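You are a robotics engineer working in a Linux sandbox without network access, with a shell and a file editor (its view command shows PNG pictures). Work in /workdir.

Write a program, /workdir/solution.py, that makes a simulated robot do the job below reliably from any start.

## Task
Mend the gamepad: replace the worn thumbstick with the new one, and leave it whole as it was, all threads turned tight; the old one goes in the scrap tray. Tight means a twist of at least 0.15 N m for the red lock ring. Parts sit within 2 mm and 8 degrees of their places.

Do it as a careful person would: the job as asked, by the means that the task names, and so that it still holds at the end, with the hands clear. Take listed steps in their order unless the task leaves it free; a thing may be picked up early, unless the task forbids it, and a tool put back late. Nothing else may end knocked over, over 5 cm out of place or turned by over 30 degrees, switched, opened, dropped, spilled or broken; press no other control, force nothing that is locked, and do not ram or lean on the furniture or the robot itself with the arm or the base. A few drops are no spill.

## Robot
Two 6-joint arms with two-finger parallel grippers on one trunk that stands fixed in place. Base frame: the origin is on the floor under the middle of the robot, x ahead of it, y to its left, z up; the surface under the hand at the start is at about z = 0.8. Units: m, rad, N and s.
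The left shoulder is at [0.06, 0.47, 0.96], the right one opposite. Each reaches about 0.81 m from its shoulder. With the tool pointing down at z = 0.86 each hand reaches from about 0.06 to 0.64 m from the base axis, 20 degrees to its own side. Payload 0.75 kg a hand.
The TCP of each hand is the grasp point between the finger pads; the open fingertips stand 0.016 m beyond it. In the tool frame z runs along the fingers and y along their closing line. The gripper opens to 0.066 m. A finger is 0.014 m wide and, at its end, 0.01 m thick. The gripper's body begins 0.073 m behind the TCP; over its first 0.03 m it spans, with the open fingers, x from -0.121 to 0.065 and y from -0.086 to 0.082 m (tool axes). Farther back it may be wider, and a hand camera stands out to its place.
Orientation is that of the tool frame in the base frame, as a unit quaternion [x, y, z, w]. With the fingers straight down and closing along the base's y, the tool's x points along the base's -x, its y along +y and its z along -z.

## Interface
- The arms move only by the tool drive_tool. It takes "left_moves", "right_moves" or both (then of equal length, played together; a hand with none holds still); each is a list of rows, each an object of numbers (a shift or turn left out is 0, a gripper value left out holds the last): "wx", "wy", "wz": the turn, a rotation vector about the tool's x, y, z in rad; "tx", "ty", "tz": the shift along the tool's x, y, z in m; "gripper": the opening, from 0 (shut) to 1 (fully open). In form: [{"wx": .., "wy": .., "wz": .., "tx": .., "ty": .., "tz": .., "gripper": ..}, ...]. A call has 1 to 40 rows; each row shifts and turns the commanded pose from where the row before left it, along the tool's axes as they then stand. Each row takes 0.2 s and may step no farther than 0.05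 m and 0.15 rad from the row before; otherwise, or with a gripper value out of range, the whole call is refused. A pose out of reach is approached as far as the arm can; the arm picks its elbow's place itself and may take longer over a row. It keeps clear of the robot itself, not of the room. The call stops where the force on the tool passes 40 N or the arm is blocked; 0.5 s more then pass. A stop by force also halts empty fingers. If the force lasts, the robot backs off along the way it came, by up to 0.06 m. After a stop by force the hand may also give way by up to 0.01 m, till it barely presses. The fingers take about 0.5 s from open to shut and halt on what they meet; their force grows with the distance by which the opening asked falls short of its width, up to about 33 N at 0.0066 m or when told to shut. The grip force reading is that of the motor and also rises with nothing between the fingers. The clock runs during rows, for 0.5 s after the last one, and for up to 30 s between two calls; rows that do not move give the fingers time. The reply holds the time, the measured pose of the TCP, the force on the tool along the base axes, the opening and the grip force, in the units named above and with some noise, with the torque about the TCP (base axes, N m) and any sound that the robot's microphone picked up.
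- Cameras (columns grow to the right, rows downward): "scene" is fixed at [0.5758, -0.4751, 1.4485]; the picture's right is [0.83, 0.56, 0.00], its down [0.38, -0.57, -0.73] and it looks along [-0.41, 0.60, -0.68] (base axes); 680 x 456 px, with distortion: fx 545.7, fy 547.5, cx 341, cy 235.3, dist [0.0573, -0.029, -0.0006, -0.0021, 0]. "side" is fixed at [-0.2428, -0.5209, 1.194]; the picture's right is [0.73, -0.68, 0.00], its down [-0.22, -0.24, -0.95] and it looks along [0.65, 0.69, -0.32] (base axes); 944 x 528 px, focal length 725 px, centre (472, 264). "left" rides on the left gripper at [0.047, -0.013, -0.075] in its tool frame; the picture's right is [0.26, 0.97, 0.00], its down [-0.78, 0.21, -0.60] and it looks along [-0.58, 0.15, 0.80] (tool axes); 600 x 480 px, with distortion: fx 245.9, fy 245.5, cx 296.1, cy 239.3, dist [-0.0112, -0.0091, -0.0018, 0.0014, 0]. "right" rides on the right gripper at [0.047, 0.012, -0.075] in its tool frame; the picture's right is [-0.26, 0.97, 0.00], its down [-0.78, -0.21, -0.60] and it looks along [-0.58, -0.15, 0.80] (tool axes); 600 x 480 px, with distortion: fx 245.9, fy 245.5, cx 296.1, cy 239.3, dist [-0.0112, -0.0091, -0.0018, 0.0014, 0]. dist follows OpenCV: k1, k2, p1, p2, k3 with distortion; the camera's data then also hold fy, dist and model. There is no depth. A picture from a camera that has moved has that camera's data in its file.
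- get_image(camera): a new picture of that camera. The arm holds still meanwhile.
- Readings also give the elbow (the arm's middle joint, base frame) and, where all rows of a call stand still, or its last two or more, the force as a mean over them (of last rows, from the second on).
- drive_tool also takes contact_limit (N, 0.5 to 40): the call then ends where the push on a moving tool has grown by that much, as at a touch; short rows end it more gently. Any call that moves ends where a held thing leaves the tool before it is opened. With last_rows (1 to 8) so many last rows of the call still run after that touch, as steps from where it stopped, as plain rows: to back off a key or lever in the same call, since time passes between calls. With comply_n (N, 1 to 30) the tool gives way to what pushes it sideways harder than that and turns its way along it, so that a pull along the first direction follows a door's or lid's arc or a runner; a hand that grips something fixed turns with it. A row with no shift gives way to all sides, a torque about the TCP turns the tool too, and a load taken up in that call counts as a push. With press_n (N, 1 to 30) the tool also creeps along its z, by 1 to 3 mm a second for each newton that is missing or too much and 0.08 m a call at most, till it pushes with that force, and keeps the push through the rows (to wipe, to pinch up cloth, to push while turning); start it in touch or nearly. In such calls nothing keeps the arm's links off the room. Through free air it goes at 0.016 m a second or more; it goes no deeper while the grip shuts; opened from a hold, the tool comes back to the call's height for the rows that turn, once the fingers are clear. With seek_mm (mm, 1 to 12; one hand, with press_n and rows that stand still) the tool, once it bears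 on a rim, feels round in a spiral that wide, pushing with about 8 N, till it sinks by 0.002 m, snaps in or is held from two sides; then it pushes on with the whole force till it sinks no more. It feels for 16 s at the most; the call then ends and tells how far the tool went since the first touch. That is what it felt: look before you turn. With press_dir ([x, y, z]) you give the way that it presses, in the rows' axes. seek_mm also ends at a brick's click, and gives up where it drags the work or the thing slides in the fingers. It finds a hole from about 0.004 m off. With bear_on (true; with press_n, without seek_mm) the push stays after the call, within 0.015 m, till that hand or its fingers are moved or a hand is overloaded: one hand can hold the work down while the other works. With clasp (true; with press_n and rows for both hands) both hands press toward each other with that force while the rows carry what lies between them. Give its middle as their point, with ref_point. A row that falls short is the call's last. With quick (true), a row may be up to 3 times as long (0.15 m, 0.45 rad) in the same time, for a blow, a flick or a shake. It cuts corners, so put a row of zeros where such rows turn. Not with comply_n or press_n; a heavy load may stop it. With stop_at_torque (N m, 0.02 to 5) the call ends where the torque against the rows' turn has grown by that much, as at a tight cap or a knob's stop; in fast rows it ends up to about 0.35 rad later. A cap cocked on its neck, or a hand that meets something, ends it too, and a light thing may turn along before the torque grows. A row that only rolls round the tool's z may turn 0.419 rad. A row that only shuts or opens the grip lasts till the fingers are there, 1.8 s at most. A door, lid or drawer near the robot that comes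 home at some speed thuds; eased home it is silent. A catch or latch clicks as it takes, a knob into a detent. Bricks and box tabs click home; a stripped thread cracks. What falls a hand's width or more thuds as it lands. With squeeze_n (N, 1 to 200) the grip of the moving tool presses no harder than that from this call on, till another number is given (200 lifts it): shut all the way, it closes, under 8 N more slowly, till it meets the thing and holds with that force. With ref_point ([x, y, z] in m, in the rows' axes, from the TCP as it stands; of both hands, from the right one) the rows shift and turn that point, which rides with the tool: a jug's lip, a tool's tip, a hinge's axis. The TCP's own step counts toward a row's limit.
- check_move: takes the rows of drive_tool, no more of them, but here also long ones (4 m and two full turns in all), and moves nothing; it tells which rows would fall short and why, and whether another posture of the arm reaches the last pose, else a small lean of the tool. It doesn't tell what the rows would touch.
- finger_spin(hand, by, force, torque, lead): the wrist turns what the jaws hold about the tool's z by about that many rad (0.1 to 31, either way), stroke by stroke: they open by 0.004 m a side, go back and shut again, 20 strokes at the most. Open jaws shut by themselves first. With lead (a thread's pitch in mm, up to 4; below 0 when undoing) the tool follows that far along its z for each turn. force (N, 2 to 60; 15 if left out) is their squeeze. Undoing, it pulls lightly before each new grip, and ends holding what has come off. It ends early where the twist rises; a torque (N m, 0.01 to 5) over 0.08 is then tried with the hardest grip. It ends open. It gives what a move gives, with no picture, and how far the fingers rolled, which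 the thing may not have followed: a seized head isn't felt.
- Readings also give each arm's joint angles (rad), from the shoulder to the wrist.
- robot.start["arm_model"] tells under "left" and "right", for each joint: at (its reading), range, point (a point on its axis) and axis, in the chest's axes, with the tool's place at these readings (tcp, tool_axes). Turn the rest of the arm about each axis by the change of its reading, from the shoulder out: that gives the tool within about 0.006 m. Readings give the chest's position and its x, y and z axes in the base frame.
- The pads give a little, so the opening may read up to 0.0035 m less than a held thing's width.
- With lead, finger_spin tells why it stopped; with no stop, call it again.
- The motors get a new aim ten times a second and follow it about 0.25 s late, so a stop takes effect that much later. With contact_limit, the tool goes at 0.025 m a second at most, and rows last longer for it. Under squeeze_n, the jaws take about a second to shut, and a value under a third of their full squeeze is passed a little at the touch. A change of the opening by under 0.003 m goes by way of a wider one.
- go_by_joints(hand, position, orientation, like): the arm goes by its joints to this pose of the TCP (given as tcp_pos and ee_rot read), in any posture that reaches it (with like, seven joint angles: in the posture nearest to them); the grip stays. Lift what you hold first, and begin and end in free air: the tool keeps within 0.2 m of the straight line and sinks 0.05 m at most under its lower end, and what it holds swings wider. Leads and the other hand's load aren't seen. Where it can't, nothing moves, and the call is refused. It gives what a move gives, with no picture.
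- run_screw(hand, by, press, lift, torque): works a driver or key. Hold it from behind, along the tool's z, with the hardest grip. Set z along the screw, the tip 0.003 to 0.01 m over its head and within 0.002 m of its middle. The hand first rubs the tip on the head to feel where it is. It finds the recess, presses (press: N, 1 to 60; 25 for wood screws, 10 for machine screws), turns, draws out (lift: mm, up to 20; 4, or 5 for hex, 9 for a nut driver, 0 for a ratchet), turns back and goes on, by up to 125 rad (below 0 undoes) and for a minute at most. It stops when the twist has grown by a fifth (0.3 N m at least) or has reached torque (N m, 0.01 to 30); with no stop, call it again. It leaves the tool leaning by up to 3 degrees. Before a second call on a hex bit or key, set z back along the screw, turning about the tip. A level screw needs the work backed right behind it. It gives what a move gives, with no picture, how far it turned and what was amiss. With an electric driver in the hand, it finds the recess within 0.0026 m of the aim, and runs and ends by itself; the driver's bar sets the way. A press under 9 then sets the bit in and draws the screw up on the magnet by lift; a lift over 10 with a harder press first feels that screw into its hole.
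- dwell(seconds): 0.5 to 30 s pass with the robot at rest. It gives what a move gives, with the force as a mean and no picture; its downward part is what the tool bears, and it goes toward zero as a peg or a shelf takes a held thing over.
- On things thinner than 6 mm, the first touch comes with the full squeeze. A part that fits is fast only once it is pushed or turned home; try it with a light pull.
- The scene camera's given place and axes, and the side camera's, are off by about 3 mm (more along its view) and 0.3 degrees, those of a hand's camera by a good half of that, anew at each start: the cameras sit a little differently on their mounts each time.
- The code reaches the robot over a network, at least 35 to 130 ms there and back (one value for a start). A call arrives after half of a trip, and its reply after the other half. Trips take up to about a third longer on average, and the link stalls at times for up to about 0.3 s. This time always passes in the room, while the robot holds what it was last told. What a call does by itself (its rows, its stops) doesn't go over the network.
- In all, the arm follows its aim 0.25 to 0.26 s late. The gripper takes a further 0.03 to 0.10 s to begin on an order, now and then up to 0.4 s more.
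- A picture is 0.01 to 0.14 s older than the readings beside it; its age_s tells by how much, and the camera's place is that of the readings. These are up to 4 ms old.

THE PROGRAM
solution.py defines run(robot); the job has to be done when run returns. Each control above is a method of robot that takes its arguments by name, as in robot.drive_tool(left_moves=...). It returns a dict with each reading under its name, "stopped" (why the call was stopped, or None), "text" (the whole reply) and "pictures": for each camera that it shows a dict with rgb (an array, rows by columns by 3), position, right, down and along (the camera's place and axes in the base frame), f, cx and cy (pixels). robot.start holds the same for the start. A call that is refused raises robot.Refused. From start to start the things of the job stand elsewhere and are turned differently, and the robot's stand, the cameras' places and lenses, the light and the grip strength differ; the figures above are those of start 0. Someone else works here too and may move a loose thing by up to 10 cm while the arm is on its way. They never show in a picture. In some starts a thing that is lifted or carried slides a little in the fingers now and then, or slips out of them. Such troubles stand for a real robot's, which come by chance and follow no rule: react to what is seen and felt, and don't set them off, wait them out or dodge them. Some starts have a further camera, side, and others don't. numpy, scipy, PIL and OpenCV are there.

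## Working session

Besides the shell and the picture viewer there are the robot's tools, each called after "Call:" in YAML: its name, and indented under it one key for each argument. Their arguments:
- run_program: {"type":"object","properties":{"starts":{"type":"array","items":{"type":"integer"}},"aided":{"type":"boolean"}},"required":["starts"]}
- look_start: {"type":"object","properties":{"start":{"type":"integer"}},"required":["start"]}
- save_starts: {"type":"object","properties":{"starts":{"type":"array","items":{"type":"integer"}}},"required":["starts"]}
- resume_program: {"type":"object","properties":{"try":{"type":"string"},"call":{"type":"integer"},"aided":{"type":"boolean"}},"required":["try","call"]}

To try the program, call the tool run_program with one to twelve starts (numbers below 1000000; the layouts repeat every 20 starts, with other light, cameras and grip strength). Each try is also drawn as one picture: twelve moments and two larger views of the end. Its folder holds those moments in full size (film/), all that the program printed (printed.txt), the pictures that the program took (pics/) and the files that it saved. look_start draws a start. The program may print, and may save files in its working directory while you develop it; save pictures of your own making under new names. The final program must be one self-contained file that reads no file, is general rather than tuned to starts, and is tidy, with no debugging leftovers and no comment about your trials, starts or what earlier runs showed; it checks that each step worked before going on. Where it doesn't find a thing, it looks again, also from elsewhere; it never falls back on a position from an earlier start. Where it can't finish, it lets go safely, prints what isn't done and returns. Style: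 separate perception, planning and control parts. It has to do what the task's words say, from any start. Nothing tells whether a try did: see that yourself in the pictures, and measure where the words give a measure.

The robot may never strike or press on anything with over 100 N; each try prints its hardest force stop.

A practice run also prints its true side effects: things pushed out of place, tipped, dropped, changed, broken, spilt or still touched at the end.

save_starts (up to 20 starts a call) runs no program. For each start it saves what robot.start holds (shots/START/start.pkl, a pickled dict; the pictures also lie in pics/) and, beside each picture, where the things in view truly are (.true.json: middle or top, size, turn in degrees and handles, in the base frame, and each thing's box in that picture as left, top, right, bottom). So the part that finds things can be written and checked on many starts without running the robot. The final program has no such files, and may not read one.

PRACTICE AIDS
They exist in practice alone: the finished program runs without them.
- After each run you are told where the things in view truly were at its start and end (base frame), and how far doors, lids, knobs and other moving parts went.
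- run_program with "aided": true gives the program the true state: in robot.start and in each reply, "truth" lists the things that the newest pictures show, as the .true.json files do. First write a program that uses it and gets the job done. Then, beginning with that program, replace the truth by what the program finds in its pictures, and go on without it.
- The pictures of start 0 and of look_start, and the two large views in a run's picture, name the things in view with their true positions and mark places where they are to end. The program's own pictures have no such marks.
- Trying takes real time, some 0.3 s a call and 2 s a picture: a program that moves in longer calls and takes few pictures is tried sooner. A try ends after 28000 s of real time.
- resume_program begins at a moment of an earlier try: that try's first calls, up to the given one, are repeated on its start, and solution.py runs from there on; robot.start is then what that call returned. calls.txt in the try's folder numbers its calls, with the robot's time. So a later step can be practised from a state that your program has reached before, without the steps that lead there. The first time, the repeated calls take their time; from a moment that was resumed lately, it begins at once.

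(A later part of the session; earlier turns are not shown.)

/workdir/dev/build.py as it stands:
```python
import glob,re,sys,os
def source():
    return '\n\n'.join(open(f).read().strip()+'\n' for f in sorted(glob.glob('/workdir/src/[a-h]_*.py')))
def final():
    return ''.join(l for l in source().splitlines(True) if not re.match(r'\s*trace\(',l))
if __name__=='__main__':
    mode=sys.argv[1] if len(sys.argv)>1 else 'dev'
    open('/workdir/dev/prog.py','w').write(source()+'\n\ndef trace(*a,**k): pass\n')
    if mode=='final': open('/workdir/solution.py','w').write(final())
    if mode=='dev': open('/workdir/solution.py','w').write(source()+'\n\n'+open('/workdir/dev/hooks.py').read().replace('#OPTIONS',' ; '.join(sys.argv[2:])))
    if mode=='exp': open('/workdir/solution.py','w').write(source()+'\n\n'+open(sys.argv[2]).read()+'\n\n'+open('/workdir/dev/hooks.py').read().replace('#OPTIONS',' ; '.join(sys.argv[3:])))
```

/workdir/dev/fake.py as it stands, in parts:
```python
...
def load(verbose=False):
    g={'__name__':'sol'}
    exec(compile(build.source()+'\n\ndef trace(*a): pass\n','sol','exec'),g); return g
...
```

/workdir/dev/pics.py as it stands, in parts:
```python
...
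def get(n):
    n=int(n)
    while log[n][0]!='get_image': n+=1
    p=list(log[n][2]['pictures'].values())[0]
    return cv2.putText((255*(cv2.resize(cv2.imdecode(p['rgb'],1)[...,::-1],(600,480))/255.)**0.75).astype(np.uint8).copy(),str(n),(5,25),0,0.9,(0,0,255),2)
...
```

```bash
cd /workdir; cat > dev/where.py <<'EOF'
import sys, pickle, numpy as np
run, name = sys.argv[1], sys.argv[2]
log = pickle.load(open(f'/workdir/runs/{run}/log.pkl','rb'))
last=None; seen=None
for i,(n,kw,r) in enumerate(log):
    t = r.get('truth') if isinstance(r,dict) else None
    if not t: continue
    for th in t:
        if name in th.get('name','') and 'centre' in th:
            p=np.round(np.array(th['centre'])*1000).astype(int)
            if last is None or np.abs(p-last).max()>1:
                print('call',i,n,r.get('t'),p,th.get('yaw'),th.get('tilt'),'(last seen unchanged at',seen,')')
                last=p
            seen=i
print('last seen',seen)
for i,(n,kw,r) in enumerate(log):
    if r.get('heard'): print(i,r['heard'],end='; ')
EOF
python dev/where.py 042_start207 'new th'; echo; sed -n 323,428p runs/042_start207/trace.txt | cut -c1-150
```

```text
call 0 start 0.0 [233  85 820] 49.0 0 (last seen unchanged at None )
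call 277 drive_tool 411.5 [166  68 303] 0.0 81 (last seen unchanged at 276 )
call 278 get_image None [150  53  63] 23.0 100 (last seen unchanged at 277 )
call 279 drive_tool 413.0 [153  52  59] 14.0 100 (last seen unchanged at 278 )
last seen 496
55 pop; 245 pop; 
210 ===== scrap_worn_stick
210 plan worn thumbstick right 2.71 19.50 [ 1.  22.2 60.2] h-89.7 s134.8
210 hold left [-23.5  71.7  44.3] h-180.0 s138.0
211    l [  4.4 148.   63.9] h-44 l2 err [0. 0. 0.] push0 F [ 2.  -1.4  0.2] op66.1 
212    l [-21.7  70.9  87.5] h0 l42 err [ 0.8 -0.2  1. ]  F [ 2.1 -1.4 -1.7] op66.1 
213  pic left
213   fit gamepad 0.91 413 [ 0.6 -0.9  0.2] h-0.0 s0.3 [-0.7 -0.5  0.2 -0.4  0.  -0.1]
214    l [-21.9  71.4  86.9] h-0 l42 err [0. 0. 0.] push0 F [ 2.5 -0.4 -2.2] op0.0 
215    l [-23.3  72.1  48.6] h-0 l42 err [-0.3  1.1 -0.6]  F [-0.8  0.  -1.8] op0.0 
216    l [-22.   71.4  49.3] h0 l42 err [1.2 0.3 0.7]  F [ 1.8  0.2 -2.3] op0.0 
217    l [-22.1  70.1  50. ] h0 l42 err [ 0.8 -0.8  0.7]  F [ 2.  -1.  -2.7] op0.0 
218    l [-22.8  71.2  49.7] h0 l42 err [-0.1  0.3 -0.3]  F [-2.3  0.7 -3. ] op0.0 
219    l [-21.9  70.8  47.8] h1 l42 err [ 1.  -0.1  0.5] push0 F [-2.9  3.8  7.3] op0.0 
220    l [-21.8  70.8  47.6] h1 l42 err [ 1.1 -0.2  2.3] push0 F [-5.9  5.2 12.6] op0.0 
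221    l [-21.7  70.8  47.6] h1 l42 err [ 1.7 -1.1  3.6] push-1 F [-3.7  3.6 13.4] op0.0 
222    l [-21.7  70.8  47.6] h1 l42 err [ 2.3 -1.9  4.8] push-2 F [-1.6  2.6 15.9] op0.0 
223    l [-21.8  70.9  47.6] h1 l42 err [ 2.8 -2.7  6. ] push-3 F [-0.3  1.3 15.5] op0.0 
224    l [-22.2  71.   47.8] h1 l42 err [-0.4  0.1  0.3] push0 F [ 3.4 -1.7 -3.3] op0.0 
225    l [-22.5  71.3  47.6] h-0 l42 err [ 2.8 -3.2  4.4] push-4 F [ 4.2 -2.   9.1] op0.0 
226    l [-22.9  71.9  47.6] h-1 l42 err [ 4.7 -6.2  9.3] push-8 F [ 2.3 -3.8 15.3] op0.0 
227    l [-22.9  72.1  47.4] h-1 l41 err [ 6.9 -9.6 13.7] push-12 F [-0.3 -3.2 23.4] op0.0 
228    l [-22.9  72.   47.5] h-1 l41 err [ 6.8 -9.7 13.9] push-12 F [ 0.6 -3.5 22.7] op0.0 
229    r [ -79.5 -543.9  254.9] h0 l1 err [0. 0. 0.] push0 F [ 0.4  0.2 -0.4] op31.8 
230    r [-1.4 23.2 90.4] h90 l44 err [-1.8  1.1 -4.8]  F [-2.1 -3.5 -0.9] op31.8 
231  pic right
231   fit gamepad 0.66 334 [-1.8  1.3  0.6] h-0.1 s0.2 [-2.4  2.2  0.5  0.1  0.1 -0.1]
232    r [ 0.2 24.5 79.2] h90 l44 err [ 2.1  0.2 -3.5]  F [ 3.2  5.1 -0.8] op31.8 
233    r [-1.7 23.8 79. ] h91 l44 err [ 0.1 -0.6 -3.8]  F [ 0.5 -0.1 -0.6] op31.8 
234    r [-2.1 24.5 81.3] h90 l44 err [-0.3  0.2 -1.4]  F [-3.4 -6.5 -0.3] op31.8 
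235  pic right
235   fit gamepad 0.61 377 [-1.9  0.8  0.8] h-0.1 s0.4 [-0.1 -0.5  0.1 -0.2 -0.1 -0. ]
236    r [-2.7 23.8 71.4] h90 l44 err [-0.7 -0.1 -1.3]  F [-3.2 -4.3  0.1] op31.8 
237    r [-2.  25.1 70.9] h90 l45 err [0.1 1.1 1.9] push0 F [-1.2 -1.8  2.6] op31.8 
238    r [-2.7 21.  63. ] h91 l43 err [-0.5 -1.8 -2.3] push-1 F [-0.9  0.4  3. ] op31.8 
239    r [-3.1 24.2 60.3] h91 l44 err [-1.   0.9 -0.7] push0 F [-1.2 -2.1  2.3] op31.8 
240    r [-3.1 23.8 59.9] h91 l44 err [-0.  -0.4 -0.4] push0 F [-0.9 -2.9 -0.9] op31.8 
241    r [-2.7 24.1 60.1] h90 l44 err [-0.5  0.1  0.3]  F [-0.6 -1.7 -0.9] op31.8 
242    r [-3.  24.  60.1] h90 l44 err [0. 0. 0.] push0 F [1.  1.9 1. ] op17.8 
242 TRUTH worn thumbstick [-1. 26. 36.] -1.00 2
243    r [-2.9 22.5 61. ] h91 l43 err [-0.2 -2.7 -9.3] push1 F [ 4.3  7.2 -9.4] op17.8 
244  pic right
244   fit worn thumbstick 0.38 71 [-2.5 25.3 17.7] h-0.3 s2.8 [ 0.3  0.4  0.3  3.7 -0.9 -0.5]
244   fit gamepad 0.56 410 [-2.3 -0.1  1.5] h-0.5 s1.2 [-0.4 -1.   0.7 -0.9  0.3 -0.4]
244 drawn 0.44 pad lifted 0.71
245 HEARD pop
245    r [ 0.7 35.6 95.5] h87 l49 err [ 1.6  0.1 -3.2] push10 F [ 2.2  3.9 -3.5] op17.8 
246  pic right
246   fit worn thumbstick 0.73 115 [ 0.5 37.7 51.2] h-2.1 s2.7 [ 0.7 -4.5 -0.8 -7.1 -1.  -0.3]
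246   fit gamepad 0.77 291 [-1.6  1.1  0.4] h-0.3 s0.2 [ 0.6  1.3 -1.1  1.2 -0.3  0.1]
246 drawn 34.81 pad lifted -0.39
247    l [-22.7  80.   66.3] h-1 l41 err [0.3 0.1 1.8]  F [-2.7  1.   0.5] op0.0 
248    l [-21.5 113.9 114.7] h-1 l41 err [1.6 1.  0.8]  F [-1.7  1.  -1.1] op0.0 
249    l [-81.4 254.8 253.3] h0 l1 err [-2.9  0.5  1.4]  F [-2.1  0.4 -2.2] op0.0 
250  pic right
250   fit worn thumbstick 0.73 128 [ 0.6 39.6 55.8] h-2.7 s2.1 [ 0.   0.1  0.   0.1 -0.  -0.6]
251    r [ -30.  -244.1   98.7] h90 l32 err [-0.9  0.7  4.3]  F [ 0.1 -0.1 -0.1] op17.8 
252  pic right
252   fit worn thumbstick 0.68 142 [ -30.3 -255.    56.2] h1.5 s18.2 [-0.3 -0.5  0.4  1.2  0.1  1.2]
252   fit scrap tray 0.84 114 [ -32.3 -251.    -0.6] h0.5 s2.3 [-3.  -2.1 -0.2 -1.1  2.1  0.4]
253    r [ -30.2 -244.8   60.3] h89 l30 err [-0.3 -0.5  1.3]  F [-2.  -2.1 -2.4] op17.8 
254  pic right
254   fit worn thumbstick 0.58 146 [ -31.8 -256.9   17.6] h1.2 s21.3 [-0.   1.  -0.5 -0.3  0.8  0.9]
254   fit scrap tray 0.72 151 [ -31.9 -250.3   -1.2] h0.3 s1.8 [ 0.5  0.8 -0.6 -0.3 -0.8 -0.2]
254 aside [0.9 0.9 0. ] -3.69
254 TRUTH worn thumbstick [ -31. -250.   39.] 1.00 23
255    r [ -30.5 -245.3   58.3] h89 l29 err [ 0.2 -0.   0.6] push0 F [-1.1 -1.8  1. ] op17.8 
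256    r [ -30.4 -245.4   56. ] h89 l29 err [0.5 0.4 0.2] push0 F [-2.8 -2.   2. ] op17.8 
257    r [ -30.5 -245.8   53.7] h89 l29 err [ 0.1 -0.1 -0.7] push0 F [-2.  -3.3  0.3] op17.8 
258    r [ -30.8 -245.6   53.9] h89 l29 err [-0.2  0.2  0.2] push0 F [-1.  -1.4 -2.4] op17.8 
259    r [ -30.  -244.    51.5] h89 l29 err [ 0.3  0.5 -0. ] push0 F [-2.5 -3.7  1.9] op17.8 
260    r [ -29.2 -243.1   49.2] h90 l29 err [1.1 1.3 0.2] push0 F [-1.5 -0.7  3. ] op17.8 
261    r [ -29.9 -244.1   47. ] h90 l29 err [0.5 0.2 0.5] push0 F [-1.4 -1.3  1.5] op17.8 
262    r [ -29.  -243.6   45.9] h89 l29 err [1.5 0.6 1.4] push0 F [-2.2 -3.1  4.3] op17.8 
263    r [ -30.2 -244.3   46. ] h90 l29 err [ 0.2 -0.   1.6] push0 F [-2.1 -3.1  3.7] op17.8 
264    r [ -30.4 -244.2   45.8] h90 l29 err [0.4 1.1 2.6] push-1 F [-1.6 -1.6  8. ] op17.8 
265    r [ -30.3 -244.1   45.7] h90 l29 err [1.1 2.1 3.8] push-2 F [1.  1.8 8.3] op17.8 
266    r [ -30.6 -244.2   45.7] h91 l29 err [1.3 3.  5.1] push-3 F [-0.1  1.9  9.1] op17.8 
267    r [ -30.8 -243.7   46.2] h91 l29 err [-0.1  0.5  0.5] push0 F [ 1.1  1.9 -1.6] op17.8 
268  pic right
268   fit worn thumbstick 0.62 72 [ -30.9 -257.3    4.2] h4.0 s23.1 [ 0.4 -1.3  0.1 -1.5 -1.3  0.6]
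268   fit scrap tray 0.63 168 [ -32.3 -249.8   -1.4] h0.3 s1.0 [-0.4  0.5 -0.2  0.3 -1.1 -0. ]
268 put worn thumbstick height -0.41 [-1.3  0.7  0.4]
268 TRUTH worn thumbstick [ -31. -249.   25.] 2.00 24
269    r [ -30.8 -243.9   46.1] h91 l29 err [-0.  -0.2 -0.1] push0 F [-0.8 -0.7 -2.6] op17.8 
270    r [ -30.8 -243.6   46.5] h91 l29 err [0. 0. 0.] push0 F [ 0.2  1.8 -2.9] op30.6 
271    r [ -29.1 -242.2   95.5] h91 l29 err [1.7 1.4 4. ]  F [3.8 3.3 0. ] op30.6 
272    r [ -29.2 -241.7   95.7] h91 l30 err [0. 0. 0.] push0 F [ 1.8  2.3 -0.5] op65.6 
273    r [ -46.4 -225.6  126.6] h90 l12 err [-0.7  0.8  0.9]  F [ 0.9  2.4 -1. ] op65.6 
274  pic right
274   fit scrap tray 0.96 135 [ -28.  -249.2   -9.5] h0.2 s0.4 [ 4.3  0.7 -8.1  0.7 -0.2 -0.1]
274 tray area 415
274 ===== plug_in_new_stick
274 plan new thumbstick left 0.29 19.50 [-80.1 -58.6  34.3] h139.9 s164.9
275    r [ -81.  -542.8  255. ] h-0 l1 err [-2.8  2.   3.1]  F [-0.8 -1.   2.1] op65.6 
276    l [-81.1 254.2 253.5] h0 l1 err [0. 0. 0.] push0 F [0.2 0.3 0.8] op66.1 
277    l [-81.5 -60.7  70.6] h-40 l15 err [-1.4 -2.1  1.3]  F [ 0.1 -1.3  0.2] op66.1 
278  pic left
278   fit new thumbstick 0.15 99 [-64.6 -65.3   5. ] h59.2 s9.4 [  5.  -15.4   5.9  -6.6  -6.8   9. ]
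278 TROUBLE the new thumbstick is not seen where it was
279    l [-81.5 -60.6  70.6] h-40 l15 err [ 0.   0.1 -0. ] push0 F [-1.1  3.9 -1.1] op66.1 
280    l [-81.4 -60.8  70.7] h-40 l15 err [ 0.1 -0.2  0.1] push0 F [-1.9  3.8 -0.8] op66.1 
281    l [-50.9 -10.8 127.2] h-30 l24 err [ 0.1 -0.9 -0.7]  F [ 2.6 -2.8 -1.3] op66.1 
282  pic left
283    l [-107.5  -60.4  136.5] h-30 l12 err [ 1.2 -1.2 -0.4]  F [ 0.4 -0.5 -0.5] op66.1 
284  pic left
285    l [-79.4 -88.8 136.7] h59 l12 err [ 0.1 -0.4 -0.3]  F [-1.8  7.1 -1. ] op66.1 
```

```bash
cd /workdir; cat dev/pics.py | head -30; python dev/pics.py 042_start207 a 16 20 278 282; cat runs/042_start207/calls.txt | sed -n 272,282p | cut -c1-200; python - <<'EOF'
import pickle,numpy as np
from scipy.spatial.transform import Rotation as R
np.set_printoptions(precision=1,suppress=True,linewidth=200)
log = pickle.load(open('/workdir/runs/042_start207/log.pkl','rb'))
r=log[276][2]; p=np.array(r['left_tcp_pos'])*1e3; M=R.from_quat(r['left_ee_rot']).as_matrix()
print(p, r['t'])
for row in log[277][1]['left_moves']:
    p=p+M@np.array([row.get(k,0) for k in ('tx','ty','tz')])*1e3
    M=M@R.from_rotvec([row.get(k,0) for k in ('wx','wy','wz')]).as_matrix()
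    print(p, M[:,2].round(2))
print(log[277][2]['text'][:1500])
EOF
```

```text
import cv2,numpy as np,glob,sys,pickle
# pics.py run out call1 call2 ... : tiles the pictures of these calls (or the next one taken)
run,out,*ns=sys.argv[1:]
log=pickle.load(open(glob.glob(f'/workdir/runs/{run}')[0]+'/log.pkl','rb'))
def get(n):
    n=int(n)
    while log[n][0]!='get_image': n+=1
    p=list(log[n][2]['pictures'].values())[0]
    return cv2.putText((255*(cv2.resize(cv2.imdecode(p['rgb'],1)[...,::-1],(600,480))/255.)**0.75).astype(np.uint8).copy(),str(n),(5,25),0,0.9,(0,0,255),2)
ims=[get(n) for n in ns]
c=2 if len(ims) in(2,4) else min(3,len(ims))
while len(ims)%c: ims.append(ims[0]*0)
cv2.imwrite(f'/workdir/pics/{out}.png',np.vstack([np.hstack(ims[i:i+c]) for i in range(0,len(ims),c)]))
272 399.4 s drive_tool
273 402.1 s drive_tool
274 402.2 s get_image
275 406.7 s drive_tool
276 408.1 s drive_tool
277 411.5 s drive_tool
278 411.6 s get_image
279 413.0 s drive_tool
280 413.8 s drive_tool
281 416.2 s drive_tool
282 416.4 s get_image
[ 234.5  400.9 1053.8] 408.1
[ 252.4  380.7 1046.5] [ 0.1  0.  -1. ]
[ 267.3  358.5 1036.1] [ 0.1  0.  -1. ]
[ 279.4  334.1 1024.4] [ 0.1  0.  -1. ]
[ 288.6  307.9 1011.6] [ 0.1  0.  -1. ]
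[294.4 280.2 997.6] [ 0.1 -0.  -1. ]
[296.8 251.4 982.5] [ 0.2 -0.  -1. ]
[295.4 221.9 966.3] [ 0.2 -0.  -1. ]
[290.3 192.2 949. ] [ 0.2 -0.1 -1. ]
[281.3 162.9 930.8] [ 0.2 -0.1 -1. ]
[268.4 134.3 911.5] [ 0.2 -0.1 -1. ]
[251.8 107.  891.4] [ 0.2 -0.1 -1. ]
[231.5  81.6 870.4] [ 0.2 -0.2 -1. ]
[231.5  81.6 870.4] [ 0.2 -0.2 -1. ]
[230.7  83.8 872.7] [ 0.2 -0.2 -1. ]
t: 411.5
left_tcp_pos: [0.231, 0.0847, 0.8704]
left_ee_rot: [0.345, 0.929, -0.041, 0.127]
left_ft_force: [0.1, -1.3, 0.2]
left_torque: [0.11, 0.03, 0.1]
left_opening: 0.0661
left_finger_force: 0.0
left_joint angles: [1.218, 0.246, 0.0, 1.941, -0.206, 0.738, 0.646]
left_elbow: [0.1072, 0.3447, 1.2348]
right_tcp_pos: [0.2263, -0.394, 1.0504]
right_ee_rot: [0.023, 0.999, 0.026, 0.019]
right_ft_force: [-0.4, -0.6, 2.0]
right_torque: [-0.02, 0.13, 0.01]
right_opening: 0.0656
right_finger_force: 0.0
right_joint angles: [0.394, -0.628, 0.0, 2.159, 0.033, 1.557, 0.438]
right_elbow: [-0.0607, -0.5176, 1.2387]
left joints allow a turn about the tool's z of: [3.665, -2.269]
chest position: [-0.0001, -0.0, 0.9599]
chest axes: [[1.0, 0.0, 0.0], [0.0, 1.0, 0.0], [0.0, 0.0, 1.0]]
```

View /workdir/pics/a.png

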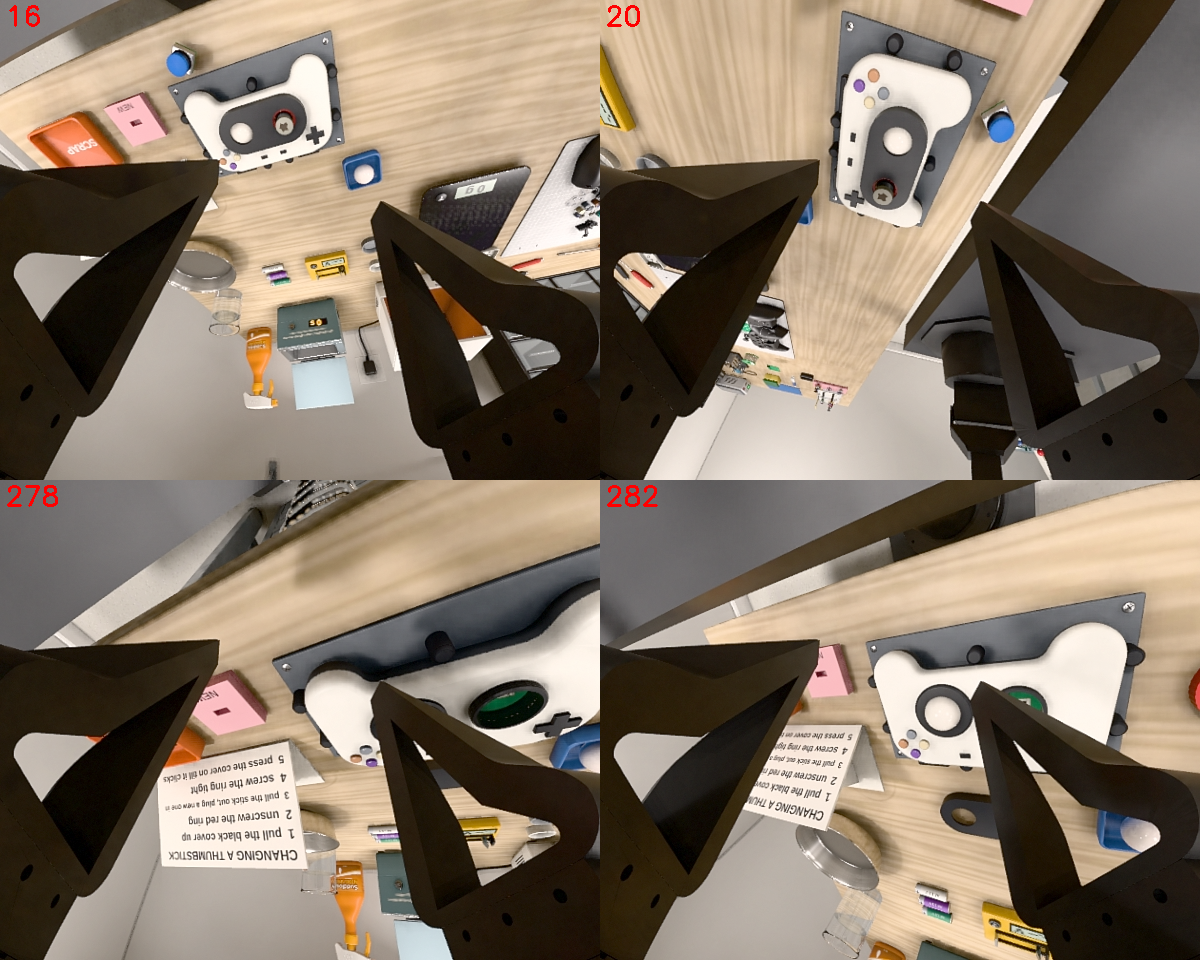

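```bash
cd /workdir; cat > dev/moved.py <<'EOF'
import sys, pickle, glob, numpy as np
for f in sorted(glob.glob('/workdir/runs/0[34]*/log.pkl')):
    run=f.split('/')[-2]
    if int(run[:3])<int(sys.argv[1]): continue
    log=pickle.load(open(f,'rb'))
    last={}; prev=None
    for i,(n,kw,r) in enumerate(log):
        for th in r.get('truth') or []:
            nm=th['name']
            if 'centre' not in th or nm not in('new thumbstick','red lock ring','black oval cover','worn thumbstick'): continue
            p=np.array(th['centre'])*1000
            if nm in last and 'left_tcp_pos' in r:
                q,j,tilt=last[nm]
                ds=[(np.linalg.norm(np.array(r[s+'_tcp_pos'])*1e3-q),np.linalg.norm(np.array(prev[s+'_tcp_pos'])*1e3-q),np.linalg.norm(np.array(r[s+'_tcp_pos'])-prev[s+'_tcp_pos'])*1e3,r[s+'_opening']) for s in('left','right')]
                d=min(ds)
                if np.linalg.norm(p-q)>8 and q[2]<835 and min(x[1] for x in ds)>60:
                    print(run,nm,'call',i,'since',j,q.round(),'->',p.round(),'d',round(np.linalg.norm((p-q)[:2])),'tilt',tilt,th['tilt'],'hand now/before',round(d[0]),round(d[1]))
            if 'left_tcp_pos' in r: last[nm]=(p,i,th['tilt'])
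        if 'left_tcp_pos' in r: prev=r
EOF
python dev/moved.py 36
```

```text
037_start129 new thumbstick call 303 since 302 [384. 223. 820.] -> [430. 296. 820.] d 86 tilt 0 0 hand now/before 46 324
037_start130 red lock ring call 419 since 418 [434.  77. 804.] -> [528.  54. 804.] d 97 tilt 0 0 hand now/before 62 154
040_start145 red lock ring call 377 since 375 [420. 225. 804.] -> [424. 275. 804.] d 50 tilt 0 0 hand now/before 37 63
040_start151 red lock ring call 365 since 363 [518. 154. 804.] -> [540.  83. 804.] d 74 tilt 0 0 hand now/before 62 143
040_start156 black oval cover call 358 since 356 [414. 295. 806.] -> [356. 317. 806.] d 62 tilt 0 0 hand now/before 103 110
041_start204 new thumbstick call 315 since 314 [342. -71. 820.] -> [324. -47. 820.] d 30 tilt 0 0 hand now/before 56 532
041_start206 new thumbstick call 307 since 306 [279.  14. 820.] -> [273. -44. 820.] d 58 tilt 0 0 hand now/before 49 449
041_start211 black oval cover call 564 since 563 [416. 244. 806.] -> [382. 321. 806.] d 84 tilt 0 0 hand now/before 59 133
042_start207 new thumbstick call 277 since 276 [233.  85. 820.] -> [166.  68. 303.] d 69 tilt 0 81 hand now/before 50 393
042_start207 new thumbstick call 279 since 277 [166.  68. 303.] -> [153.  52.  59.] d 21 tilt 81 100 hand now/before 571 571
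042_start215 red lock ring call 336 since 334 [282. 245. 804.] -> [351. 310. 804.] d 95 tilt 0 0 hand now/before 64 153
042_start216 black oval cover call 327 since 325 [415. 295. 806.] -> [355. 292. 806.] d 60 tilt 0 0 hand now/before 118 124
```

```bash
cd /workdir; python - <<'EOF'
import pickle
log = pickle.load(open('/workdir/runs/042_start207/log.pkl','rb'))
rows=log[277][1]['left_moves']
open('solution.py','w').write('''
import numpy as np
from scipy.spatial.transform import Rotation as R
ROWS=%r
def show(tag,r):
    t=[x for x in r.get("truth") or [] if x["name"]=="new thumbstick"]
    print(tag,r.get("t"),r.get("left_tcp_pos"),t and (t[0]["centre"],t[0]["tilt"]),r.get("heard"))
def run(robot):
    r=robot.start; show("start",r)
    M=R.from_quat(r["left_ee_rot"]).as_matrix(); up=M.T@np.array([0,0,0.04])
    show("up",robot.drive_tool(left_moves=[dict(tx=up[0],ty=up[1],tz=up[2])]))
    for k,row in enumerate(ROWS):
        show(k,robot.drive_tool(left_moves=[row]))
    for k in range(2): show("dwell",robot.dwell(seconds=1))
'''%rows)
EOF
sed -n 1,5p runs/042_start207/calls.txt
```

```text
1 3.4 s go_by_joints
2 5.6 s drive_tool
3 6.5 s go_by_joints
4 9.3 s drive_tool
5 9.4 s get_image
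```

Call:
resume_program:
  try: "042_start207"
  call: 276
  aided: true

```text
start 207: the program ran to its end; ended at 420 s after 17 calls; force stops 0; side effects: none; picture: runs/043_start207/film.png
truly, at the start (base frame, m): new thumbstick middle [0.233, 0.085, 0.82], turned 49.0 degrees; red lock ring middle [0.313, 0.171, 0.835], turned -90.0 degrees; black oval cover middle [0.313, 0.145, 0.837], turned -90.0 degrees; worn thumbstick middle [0.313, 0.171, 0.836], turned -90.0 degrees; pad scrap top [0.282, -0.103, 0.804], turned -90.0 degrees; spare part block middle [0.275, -0.007, 0.806], turned -90.0 degrees; repair card middle [0.387, -0.072, 0.85], turned -90.0 degrees; scrap tray middle [0.282, -0.103, 0.811], turned -90.0 degrees; white gamepad middle [0.317, 0.145, 0.826], turned -90.0 degrees; white trackball middle [0.43, 0.261, 0.818], turned -87.0 degrees; blue parts tray middle [0.43, 0.261, 0.808], turned -87.0 degrees; steel parts dish middle [0.55, -0.08, 0.821], turned -90.0 degrees; kitchen scale tare button middle [0.514, 0.385, 0.819], slid to -0.0 (shut 0.0, open 0.002); grey resin ball cup middle [0.62, 0.27, 0.806], turned -90.0 degrees; white battery cell middle [0.629, 0.05, 0.807], turned -90.0 degrees; cell tester key middle [0.638, 0.142, 0.818], slid to -0.0 (shut 0.0, open 0.002)
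truly, at the end (base frame, m): new thumbstick middle [0.185, 0.004, 0.056], turned -48.0 degrees; red lock ring middle [0.315, 0.294, 0.804], turned 146.0 degrees; black oval cover middle [0.449, 0.144, 0.806], turned -90.0 degrees; worn thumbstick middle [0.282, -0.103, 0.814], turned 78.0 degrees; pad scrap top [0.282, -0.101, 0.804], turned -90.0 degrees; white gamepad middle [0.318, 0.146, 0.826], turned -90.0 degrees; spare part block middle [0.275, -0.007, 0.806], turned -90.0 degrees; scrap tray middle [0.282, -0.101, 0.811], turned -90.0 degrees; repair card middle [0.387, -0.072, 0.85], turned -90.0 degrees; white trackball middle [0.43, 0.261, 0.818], turned -87.0 degrees; blue parts tray middle [0.43, 0.261, 0.808], turned -87.0 degrees; steel parts dish middle [0.55, -0.08, 0.821], turned -90.0 degrees; white battery cell middle [0.629, 0.05, 0.807], turned -90.0 degrees; cell tester key middle [0.638, 0.142, 0.818], slid to -0.0 (shut 0.0, open 0.002); kitchen scale tare button middle [0.514, 0.385, 0.819], slid to -0.0 (shut 0.0, open 0.002); purple battery cell middle [0.659, 0.05, 0.807], turned -90.0 degrees
truly, parts that move: kitchen scale tare button slides from 0 (shut) to 2 (open) mm: -0 at the start, -0 to -0 on the way, -0 at the end; cell tester key slides from 0 (shut) to 2 (open) mm: -0 at the start, -0 to -0 on the way, -0 at the end; sprung contact slides from 0 (shut) to 5 (open) mm: -0 at the start, -0 to -0 on the way, -0 at the end
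start 404.5 [0.2346, 0.4015, 1.0545] ([0.233, 0.085, 0.82], 0) None
up 405.3 [0.2345, 0.4028, 1.092] ([0.233, 0.085, 0.82], 0) None
0 406.1 [0.2511, 0.382, 1.0855] ([0.233, 0.085, 0.82], 0) None
1 406.9 [0.2665, 0.3601, 1.0745] ([0.233, 0.085, 0.82], 0) None
2 407.7 [0.2781, 0.3374, 1.0639] ([0.233, 0.085, 0.82], 0) None
3 408.6 [0.2889, 0.3107, 1.0524] ([0.233, 0.085, 0.82], 0) None
4 409.4 [0.2942, 0.2821, 1.0364] ([0.233, 0.085, 0.82], 0) None
5 410.2 [0.296, 0.2537, 1.0202] ([0.233, 0.085, 0.82], 0) None
6 411.0 [0.2955, 0.2244, 1.0056] ([0.233, 0.085, 0.82], 0) None
7 411.8 [0.2892, 0.1952, 0.9888] ([0.233, 0.085, 0.82], 0) None
8 412.6 [0.2814, 0.1664, 0.9703] ([0.233, 0.085, 0.82], 0) None
9 413.4 [0.2693, 0.139, 0.9495] ([0.233, 0.085, 0.82], 0) None
10 414.2 [0.2529, 0.1111, 0.9313] ([0.233, 0.085, 0.82], 0) None
11 415.0 [0.2334, 0.086, 0.9109] ([0.231, 0.078, 0.82], 4) None
12 415.8 [0.2338, 0.0856, 0.9109] ([0.158, 0.045, 0.066], 131) thud
13 416.6 [0.2338, 0.0855, 0.9109] ([0.185, 0.004, 0.056], 90) None
dwell 418.2 [0.2338, 0.0855, 0.9109] ([0.185, 0.004, 0.056], 90) None
dwell 419.8 [0.2338, 0.0855, 0.9109] ([0.185, 0.004, 0.056], 90) None
```

```bash
cd /workdir; python dev/build.py dev; python dev/where.py 042_start219 'new th' | head -40; echo; grep -n "=====\|TROUBLE\|plan \|HEARD" runs/042_start219/trace.txt | cut -c1-150
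```

```text
call 0 start 0.0 [271  -6 816] -167.0 56 (last seen unchanged at None )
call 132 drive_tool 190.9 [269  -5 815] -167.0 65 (last seen unchanged at 131 )
call 195 drive_tool 281.7 [267  -4 815] -162.0 72 (last seen unchanged at 194 )
call 329 drive_tool 467.8 [267  -3 829] -162.0 72 (last seen unchanged at 328 )
call 330 drive_tool 469.4 [267  -2 857] -162.0 71 (last seen unchanged at 329 )
call 332 drive_tool 474.5 [374 273 861] -180.0 90 (last seen unchanged at 331 )
call 334 drive_tool 477.0 [374 273 823] 180.0 91 (last seen unchanged at 333 )
call 336 drive_tool 477.9 [374 273 820] 180.0 90 (last seen unchanged at 335 )
call 339 drive_tool 480.3 [374 274 817] 180.0 90 (last seen unchanged at 338 )
call 340 drive_tool 481.1 [375 274 814] 180.0 90 (last seen unchanged at 339 )
call 341 drive_tool 481.8 [375 275 812] 180.0 90 (last seen unchanged at 340 )
call 343 drive_tool 483.4 [377 273 811] 179.0 90 (last seen unchanged at 342 )
call 372 drive_tool 512.9 [379 273 832] 178.0 90 (last seen unchanged at 371 )
call 373 drive_tool 514.6 [382 272 860] 178.0 90 (last seen unchanged at 372 )
call 375 drive_tool 521.8 [315 122 875] -1.0 1 (last seen unchanged at 374 )
call 377 drive_tool 523.8 [313 120 853] 0.0 2 (last seen unchanged at 376 )
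call 381 drive_tool 527.1 [314 121 849] 0.0 2 (last seen unchanged at 380 )
call 382 drive_tool 528.0 [313 121 846] 0.0 2 (last seen unchanged at 381 )
call 384 drive_tool 529.5 [313 121 844] 0.0 2 (last seen unchanged at 383 )
call 392 drive_tool 535.6 [314 119 844] -4.0 5 (last seen unchanged at 391 )
call 396 drive_tool 542.3 [315 122 843] -4.0 20 (last seen unchanged at 395 )
call 406 drive_tool 550.9 [316 122 841] -3.0 21 (last seen unchanged at 405 )
call 424 drive_tool 569.5 [316 121 844] 2.0 20 (last seen unchanged at 423 )
call 425 drive_tool 573.5 [312 120 844] -119.0 19 (last seen unchanged at 424 )
call 438 drive_tool 587.6 [312 120 842] -118.0 20 (last seen unchanged at 437 )
call 447 drive_tool 594.4 [311 120 840] -117.0 23 (last seen unchanged at 446 )
call 462 drive_tool 609.3 [311 120 842] -113.0 17 (last seen unchanged at 461 )
call 465 drive_tool 611.9 [311 122 843] -109.0 10 (last seen unchanged at 464 )
call 468 drive_tool 616.4 [313 124 843] -172.0 11 (last seen unchanged at 467 )
call 514 drive_tool 666.9 [313 124 841] -172.0 27 (last seen unchanged at 513 )
call 517 drive_tool 669.9 [313 124 843] -173.0 24 (last seen unchanged at 516 )
call 535 drive_tool 690.3 [312 125 863] -172.0 23 (last seen unchanged at 534 )
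call 536 drive_tool 691.4 [311 126 866] -172.0 23 (last seen unchanged at 535 )
call 538 drive_tool 693.9 [312 122 867] 177.0 2 (last seen unchanged at 537 )
call 540 drive_tool 695.8 [312 120 851] -179.0 1 (last seen unchanged at 539 )
call 548 drive_tool 703.6 [312 121 849] -179.0 1 (last seen unchanged at 547 )
call 555 drive_tool 708.8 [312 121 852] -178.0 1 (last seen unchanged at 554 )
call 560 drive_tool 713.2 [312 121 850] -179.0 1 (last seen unchanged at 559 )
call 567 drive_tool 718.4 [314 121 849] -178.0 1 (last seen unchanged at 566 )
call 568 drive_tool 719.5 [314 121 852] -178.0 1 (last seen unchanged at 567 )

1:0 ===== look_round
36:20 ===== remove_cover
37:20 plan cover left 2.63 51.68 [ 0.   0.  51.6] h-90.0 s180.0
78:56 HEARD pop
139:99 ===== remove_ring
327:222 ===== scrap_worn_stick
328:222 plan worn thumbstick right 2.30 19.50 [-0.1 20.4 57.6] h90.0 s150.0
366:255 HEARD pop
430:298 ===== plug_in_new_stick
431:298 plan new thumbstick left 3.34 19.50 [ -40.2 -108.8   28. ] h103.3 s178.0
437:302 TROUBLE the new thumbstick is not seen where it was
448:311 plan new thumbstick left 3.01 19.50 [ -44.8 -105.    30.9] h109.1 s170.8
504:353 TROUBLE no hand can take the new thumbstick to its place
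508:356 plan new thumbstick left 1.35 19.50 [ 61.9 188.5  23.5] h88.8 s136.4
671:470 TROUBLE the new thumbstick is not seen where it was
732:517 TROUBLE something is in the way of the fingers at the new thumbstick
736:520 plan new thumbstick left 0.58 19.50 [-1.4 28.2 56.7] h97.7 s174.9
935:654 HEARD snap
945:657 ===== screw_ring_tight
946:657 plan lock ring left 0.04 44.60 [  2.7 148.1  18.1] h116.9 s178.2
1173:791 ===== press_cover_on
1174:791 plan cover left 0.08 51.68 [135.9  -0.9  21.2] h89.9 s179.6
1230:833 HEARD snap
1275:859 ===== end
```

```bash
cd /workdir; sed -n 430,735p runs/042_start219/trace.txt | grep -v "^[0-9]*    [lr] \|pic " | cut -c1-150; python dev/pics.py 042_start219 a 302 376 389 395 421 470
```

```text
298 ===== plug_in_new_stick
298 plan new thumbstick left 3.34 19.50 [ -40.2 -108.8   28. ] h103.3 s178.0
302   fit new thumbstick 0.39 97 [ -37.6 -112.4    0.7] h118.4 s55.4 [ 4.3 -1.5  1.1 -7.9  2.5  9.1]
302 TROUBLE the new thumbstick is not seen where it was
311 find new thumbstick 0.66 0.65 [ -38.2 -116.     8.8] h90.2 s69.4 241
311 plan new thumbstick left 3.01 19.50 [ -44.8 -105.    30.9] h109.1 s170.8
314   fit new thumbstick 0.70 96 [ -38.6 -115.8    9.1] h86.7 s70.2 [-0.2  0.3  0.5  0.4  0.9 -1.1]
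316   fit new thumbstick 0.71 109 [ -38.8 -115.9    9.5] h82.7 s70.7 [-0.4  0.1  0.1  0.1  0.6 -1.3]
328 TRUTH new thumbstick [-45. -99.  16.] -72.00 72
331   fit new thumbstick 0.69 111 [ -38.2 -114.7   48.9] h86.6 s70.8 [ 1.3  0.3 -1.6  0.8  0.9  1.5]
333   fit new thumbstick 0.76 114 [ 59.8 158.9  59.4] h166.7 s89.8 [ 0.7 -0.2 -0.4 -0.4 -0.2  1. ]
335   fit new thumbstick 0.78 115 [ 60.3 158.5  22.4] h126.4 s89.7 [ 0.  -0.1  0.1 -0.1 -0.2 -0.1]
335 aside [0.4 1.1 0. ] -2.09
335 TRUTH new thumbstick [ 62. 178.  23.] 270.00 91
348   fit new thumbstick 0.82 113 [ 61.  159.4   9.8] h123.3 s88.6 [-0.2  0.2  0.2  0.2 -0.2 -0.1]
348 put new thumbstick height -0.50 [-1.   0.6  0.5]
348 TRUTH new thumbstick [ 63. 178.  11.] 269.00 90
352   fit new thumbstick 0.85 117 [ 60.6 159.3   9. ] h123.5 s88.5 [ 1.   0.4  0.1  0.4 -0.1  0.1]
352 TRUTH new thumbstick [ 63. 178.  10.] 268.00 90
353 TROUBLE no hand can take the new thumbstick to its place
356 plan new thumbstick left 1.35 19.50 [ 61.9 188.5  23.5] h88.8 s136.4
359   fit new thumbstick 0.86 127 [ 60.7 159.3   9.4] h81.0 s88.6 [-0.4 -0.1 -0.  -0.8  0.  -1.2]
361   fit new thumbstick 0.86 127 [ 60.5 159.7  10.1] h63.8 s88.7 [-0.7  0.2  0.5 -0.3  0.2 -0.4]
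371 TRUTH new thumbstick [ 63. 178.  11.] 268.00 90
374   fit new thumbstick 0.76 104 [ 66.9 158.2  59.5] h18.0 s89.3 [-0.4  0.6  0.1  1.1  0.5 -0.1]
376   fit new thumbstick 0.81 95 [ 1.5 28.3 54.7] h-91.2 s1.1 [-0.1  0.2  0.1  0.4  0.4 -0.6]
376   fit gamepad 0.92 332 [-1.3  3.  -0.2] h-0.0 s0.9 [-1.5  0.5 -5.9  0.8  0.4  0.7]
380   fit new thumbstick 0.84 95 [-0.2 28.  31.9] h-89.9 s1.1 [-0.1 -0.1 -0.2 -0.1  0.4  0.2]
380   fit gamepad 0.91 427 [-1.4  3.  -0. ] h-0.1 s0.7 [-0.1 -0.   0.1 -0.2  0.  -0. ]
380 aside [-0.3  0.2  0. ] -3.29
380 TRUTH new thumbstick [ 1. 26. 53.] 90.00 2
390   fit new thumbstick 0.73 78 [-0.6 31.2 19.5] h-91.2 s12.4 [-3.2  0.  -3.9  1.6 10.4 -0.5]
390   fit gamepad 0.89 499 [-0.8  2.1  0. ] h-0.1 s0.5 [ 0.6 -0.9  0.1 -0.2 -0.2 -0.1]
390 put new thumbstick height 3.27 [-0.1 -3.3 -3.3]
390 TRUTH new thumbstick [ 0. 26. 44.] 90.00 2
394   fit gamepad 0.89 465 [-0.6  1.3  0. ] h-1.4 s0.6 [ 0.1 -0.7 -0.   0.2  0.1 -1.2]
394   fit new thumbstick 0.69 83 [ 0.7 28.1 23. ] h-90.0 s6.4 [ 1.1  0.7  3.6 -1.9 -6.1  2.4]
394 offset 1.22 6.55 0.10
394 TRUTH new thumbstick [ 1. 24. 44.] 86.00 5
397   fit gamepad 0.95 542 [-0.6 -0.   0. ] h-1.7 s0.3 [ 0.1 -1.3  0.  -0.7 -0.2 -0.4]
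397   fit new thumbstick 0.53 90 [ 0.7 30.  32.3] h-98.4 s9.9 [-3.9 -0.1  9.3 -6.6  1.6 -7.9]
397 offset 3.10 15.96 0.18
397 TRUTH new thumbstick [ 2. 27. 43.] 86.00 20
408 pressed 3.07 6.82 0.18
411   fit gamepad 0.95 539 [-1.3 -0.   0.1] h-1.6 s0.3 [-0.7  0.   0.1 -0.  -0.   0.1]
411   fit new thumbstick 0.46 94 [-3.  27.  25.3] h-61.8 s13.5 [  3.1  -2.7   2.2  -8.8 -10.1  35.2]
411 offset 3.21 8.73 0.24
411 TRUTH new thumbstick [ 2. 28. 41.] 84.00 25
414   fit gamepad 0.93 489 [-0.8  0.9 -0.3] h-1.7 s0.1 [ 0.5  0.9 -0.4  0.1  0.2 -0.1]
417   fit gamepad 0.92 485 [-1.2  1.2  0.2] h-1.6 s0.1 [-0.4  0.3  0.4 -0.1  0.   0. ]
424 TRUTH new thumbstick [ 3. 26. 44.] 92.00 20
429   fit gamepad 0.85 478 [-0.3  1.8  0.2] h0.1 s0.2 [ 0.8  0.6  0.1 -0.1 -0.1  1.7]
429   fit new thumbstick 0.71 80 [ 1.4 30.1 22.9] h162.6 s16.9 [ -0.4   1.3  -2.8  -2.7   4.2 -16.8]
429 offset 3.21 5.83 0.30
429 TRUTH new thumbstick [-1. 25. 44.] -28.00 19
432   fit gamepad 0.90 599 [-0.3  2.3  0.3] h0.1 s0.1 [-0.   0.5  0.1  0.   0.  -0. ]
432   fit new thumbstick 0.79 95 [ 1.8 31.7 23.7] h153.8 s18.5 [ 0.  -1.8  0.2 -1.6 -0.  -9.3]
432 offset 2.49 6.32 0.32
432 TRUTH new thumbstick [-1. 25. 44.] -28.00 19
448 pressed 2.49 5.24 0.32
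451   fit gamepad 0.91 597 [-0.6  2.   0.4] h0.0 s0.2 [-0.2 -0.2  0.1 -0.1  0.  -0. ]
451   fit new thumbstick 0.85 74 [ 1.5 32.5 20.6] h153.0 s22.2 [ 0.6  0.1 -2.1 -3.8  0.6 -0.7]
451 offset 2.70 2.69 0.39
451 TRUTH new thumbstick [-2. 25. 41.] -26.00 24
453   fit new thumbstick 0.85 80 [ 1.9 33.  21.2] h150.4 s23.6 [-0.1 -0.9  0.4 -1.5  2.2 -1.8]
455   fit new thumbstick 0.84 85 [ 1.6 33.3 21. ] h155.7 s23.8 [ 0.5  0.  -0.3 -0.2 -1.   5.3]
465 TRUTH new thumbstick [-2. 27. 43.] -19.00 10
470   fit gamepad 0.90 431 [-0.8  2.5  0.5] h0.0 s0.4 [-0.2  0.4  0.1  0.1  0.5 -0. ]
470   fit new thumbstick 0.44 86 [15.1 26.8 24.1] h70.6 s27.9 [ -3.7  -7.7  -0.8  -3.4  10.6 -19.5]
470 TROUBLE the new thumbstick is not seen where it was
480 find new thumbstick 0.54 0.35 [ 5.9 32.7 22.9] h117.3 s17.0 180
480 find new thumbstick 0.76 0.83 [ 0.5 26.2 21.5] h9.0 s11.1 173
482   fit gamepad 0.96 523 [-1.3  1.7  0.1] h0.0 s0.4 [-0.5 -0.8 -0.5 -0.1 -0.7 -0. ]
482   fit new thumbstick 0.78 80 [-0.8 26.5 21.3] h12.4 s9.6 [-0.3  1.   0.5  1.6  1.3  3.8]
482 offset 1.98 5.03 0.16
482 TRUTH new thumbstick [ 0. 29. 43.] -82.00 11
495 pressed 1.97 6.16 0.16
498   fit gamepad 0.94 514 [-1.4  1.6  0.2] h0.1 s0.3 [-0.1 -0.1  0.2  0.   0.   0. ]
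498   fit new thumbstick 0.75 83 [-1.  24.7 22. ] h12.8 s17.3 [-0.5 -1.5 -0.9 -7.7  0.6  0.5]
498 offset 2.90 4.93 0.30
498 TRUTH new thumbstick [-1. 30. 43.] -81.00 19
500   fit new thumbstick 0.93 82 [-0.3 23.7 22.8] h8.5 s20.1 [ 0.5 -1.2  0.4 -2.8 -0.5 -4.7]
502   fit new thumbstick 0.95 87 [ 0.  24.  22.7] h7.8 s19.9 [ 0.3  0.3  0.1  0.2 -0.2 -0.8]
517 TROUBLE something is in the way of the fingers at the new thumbstick
```

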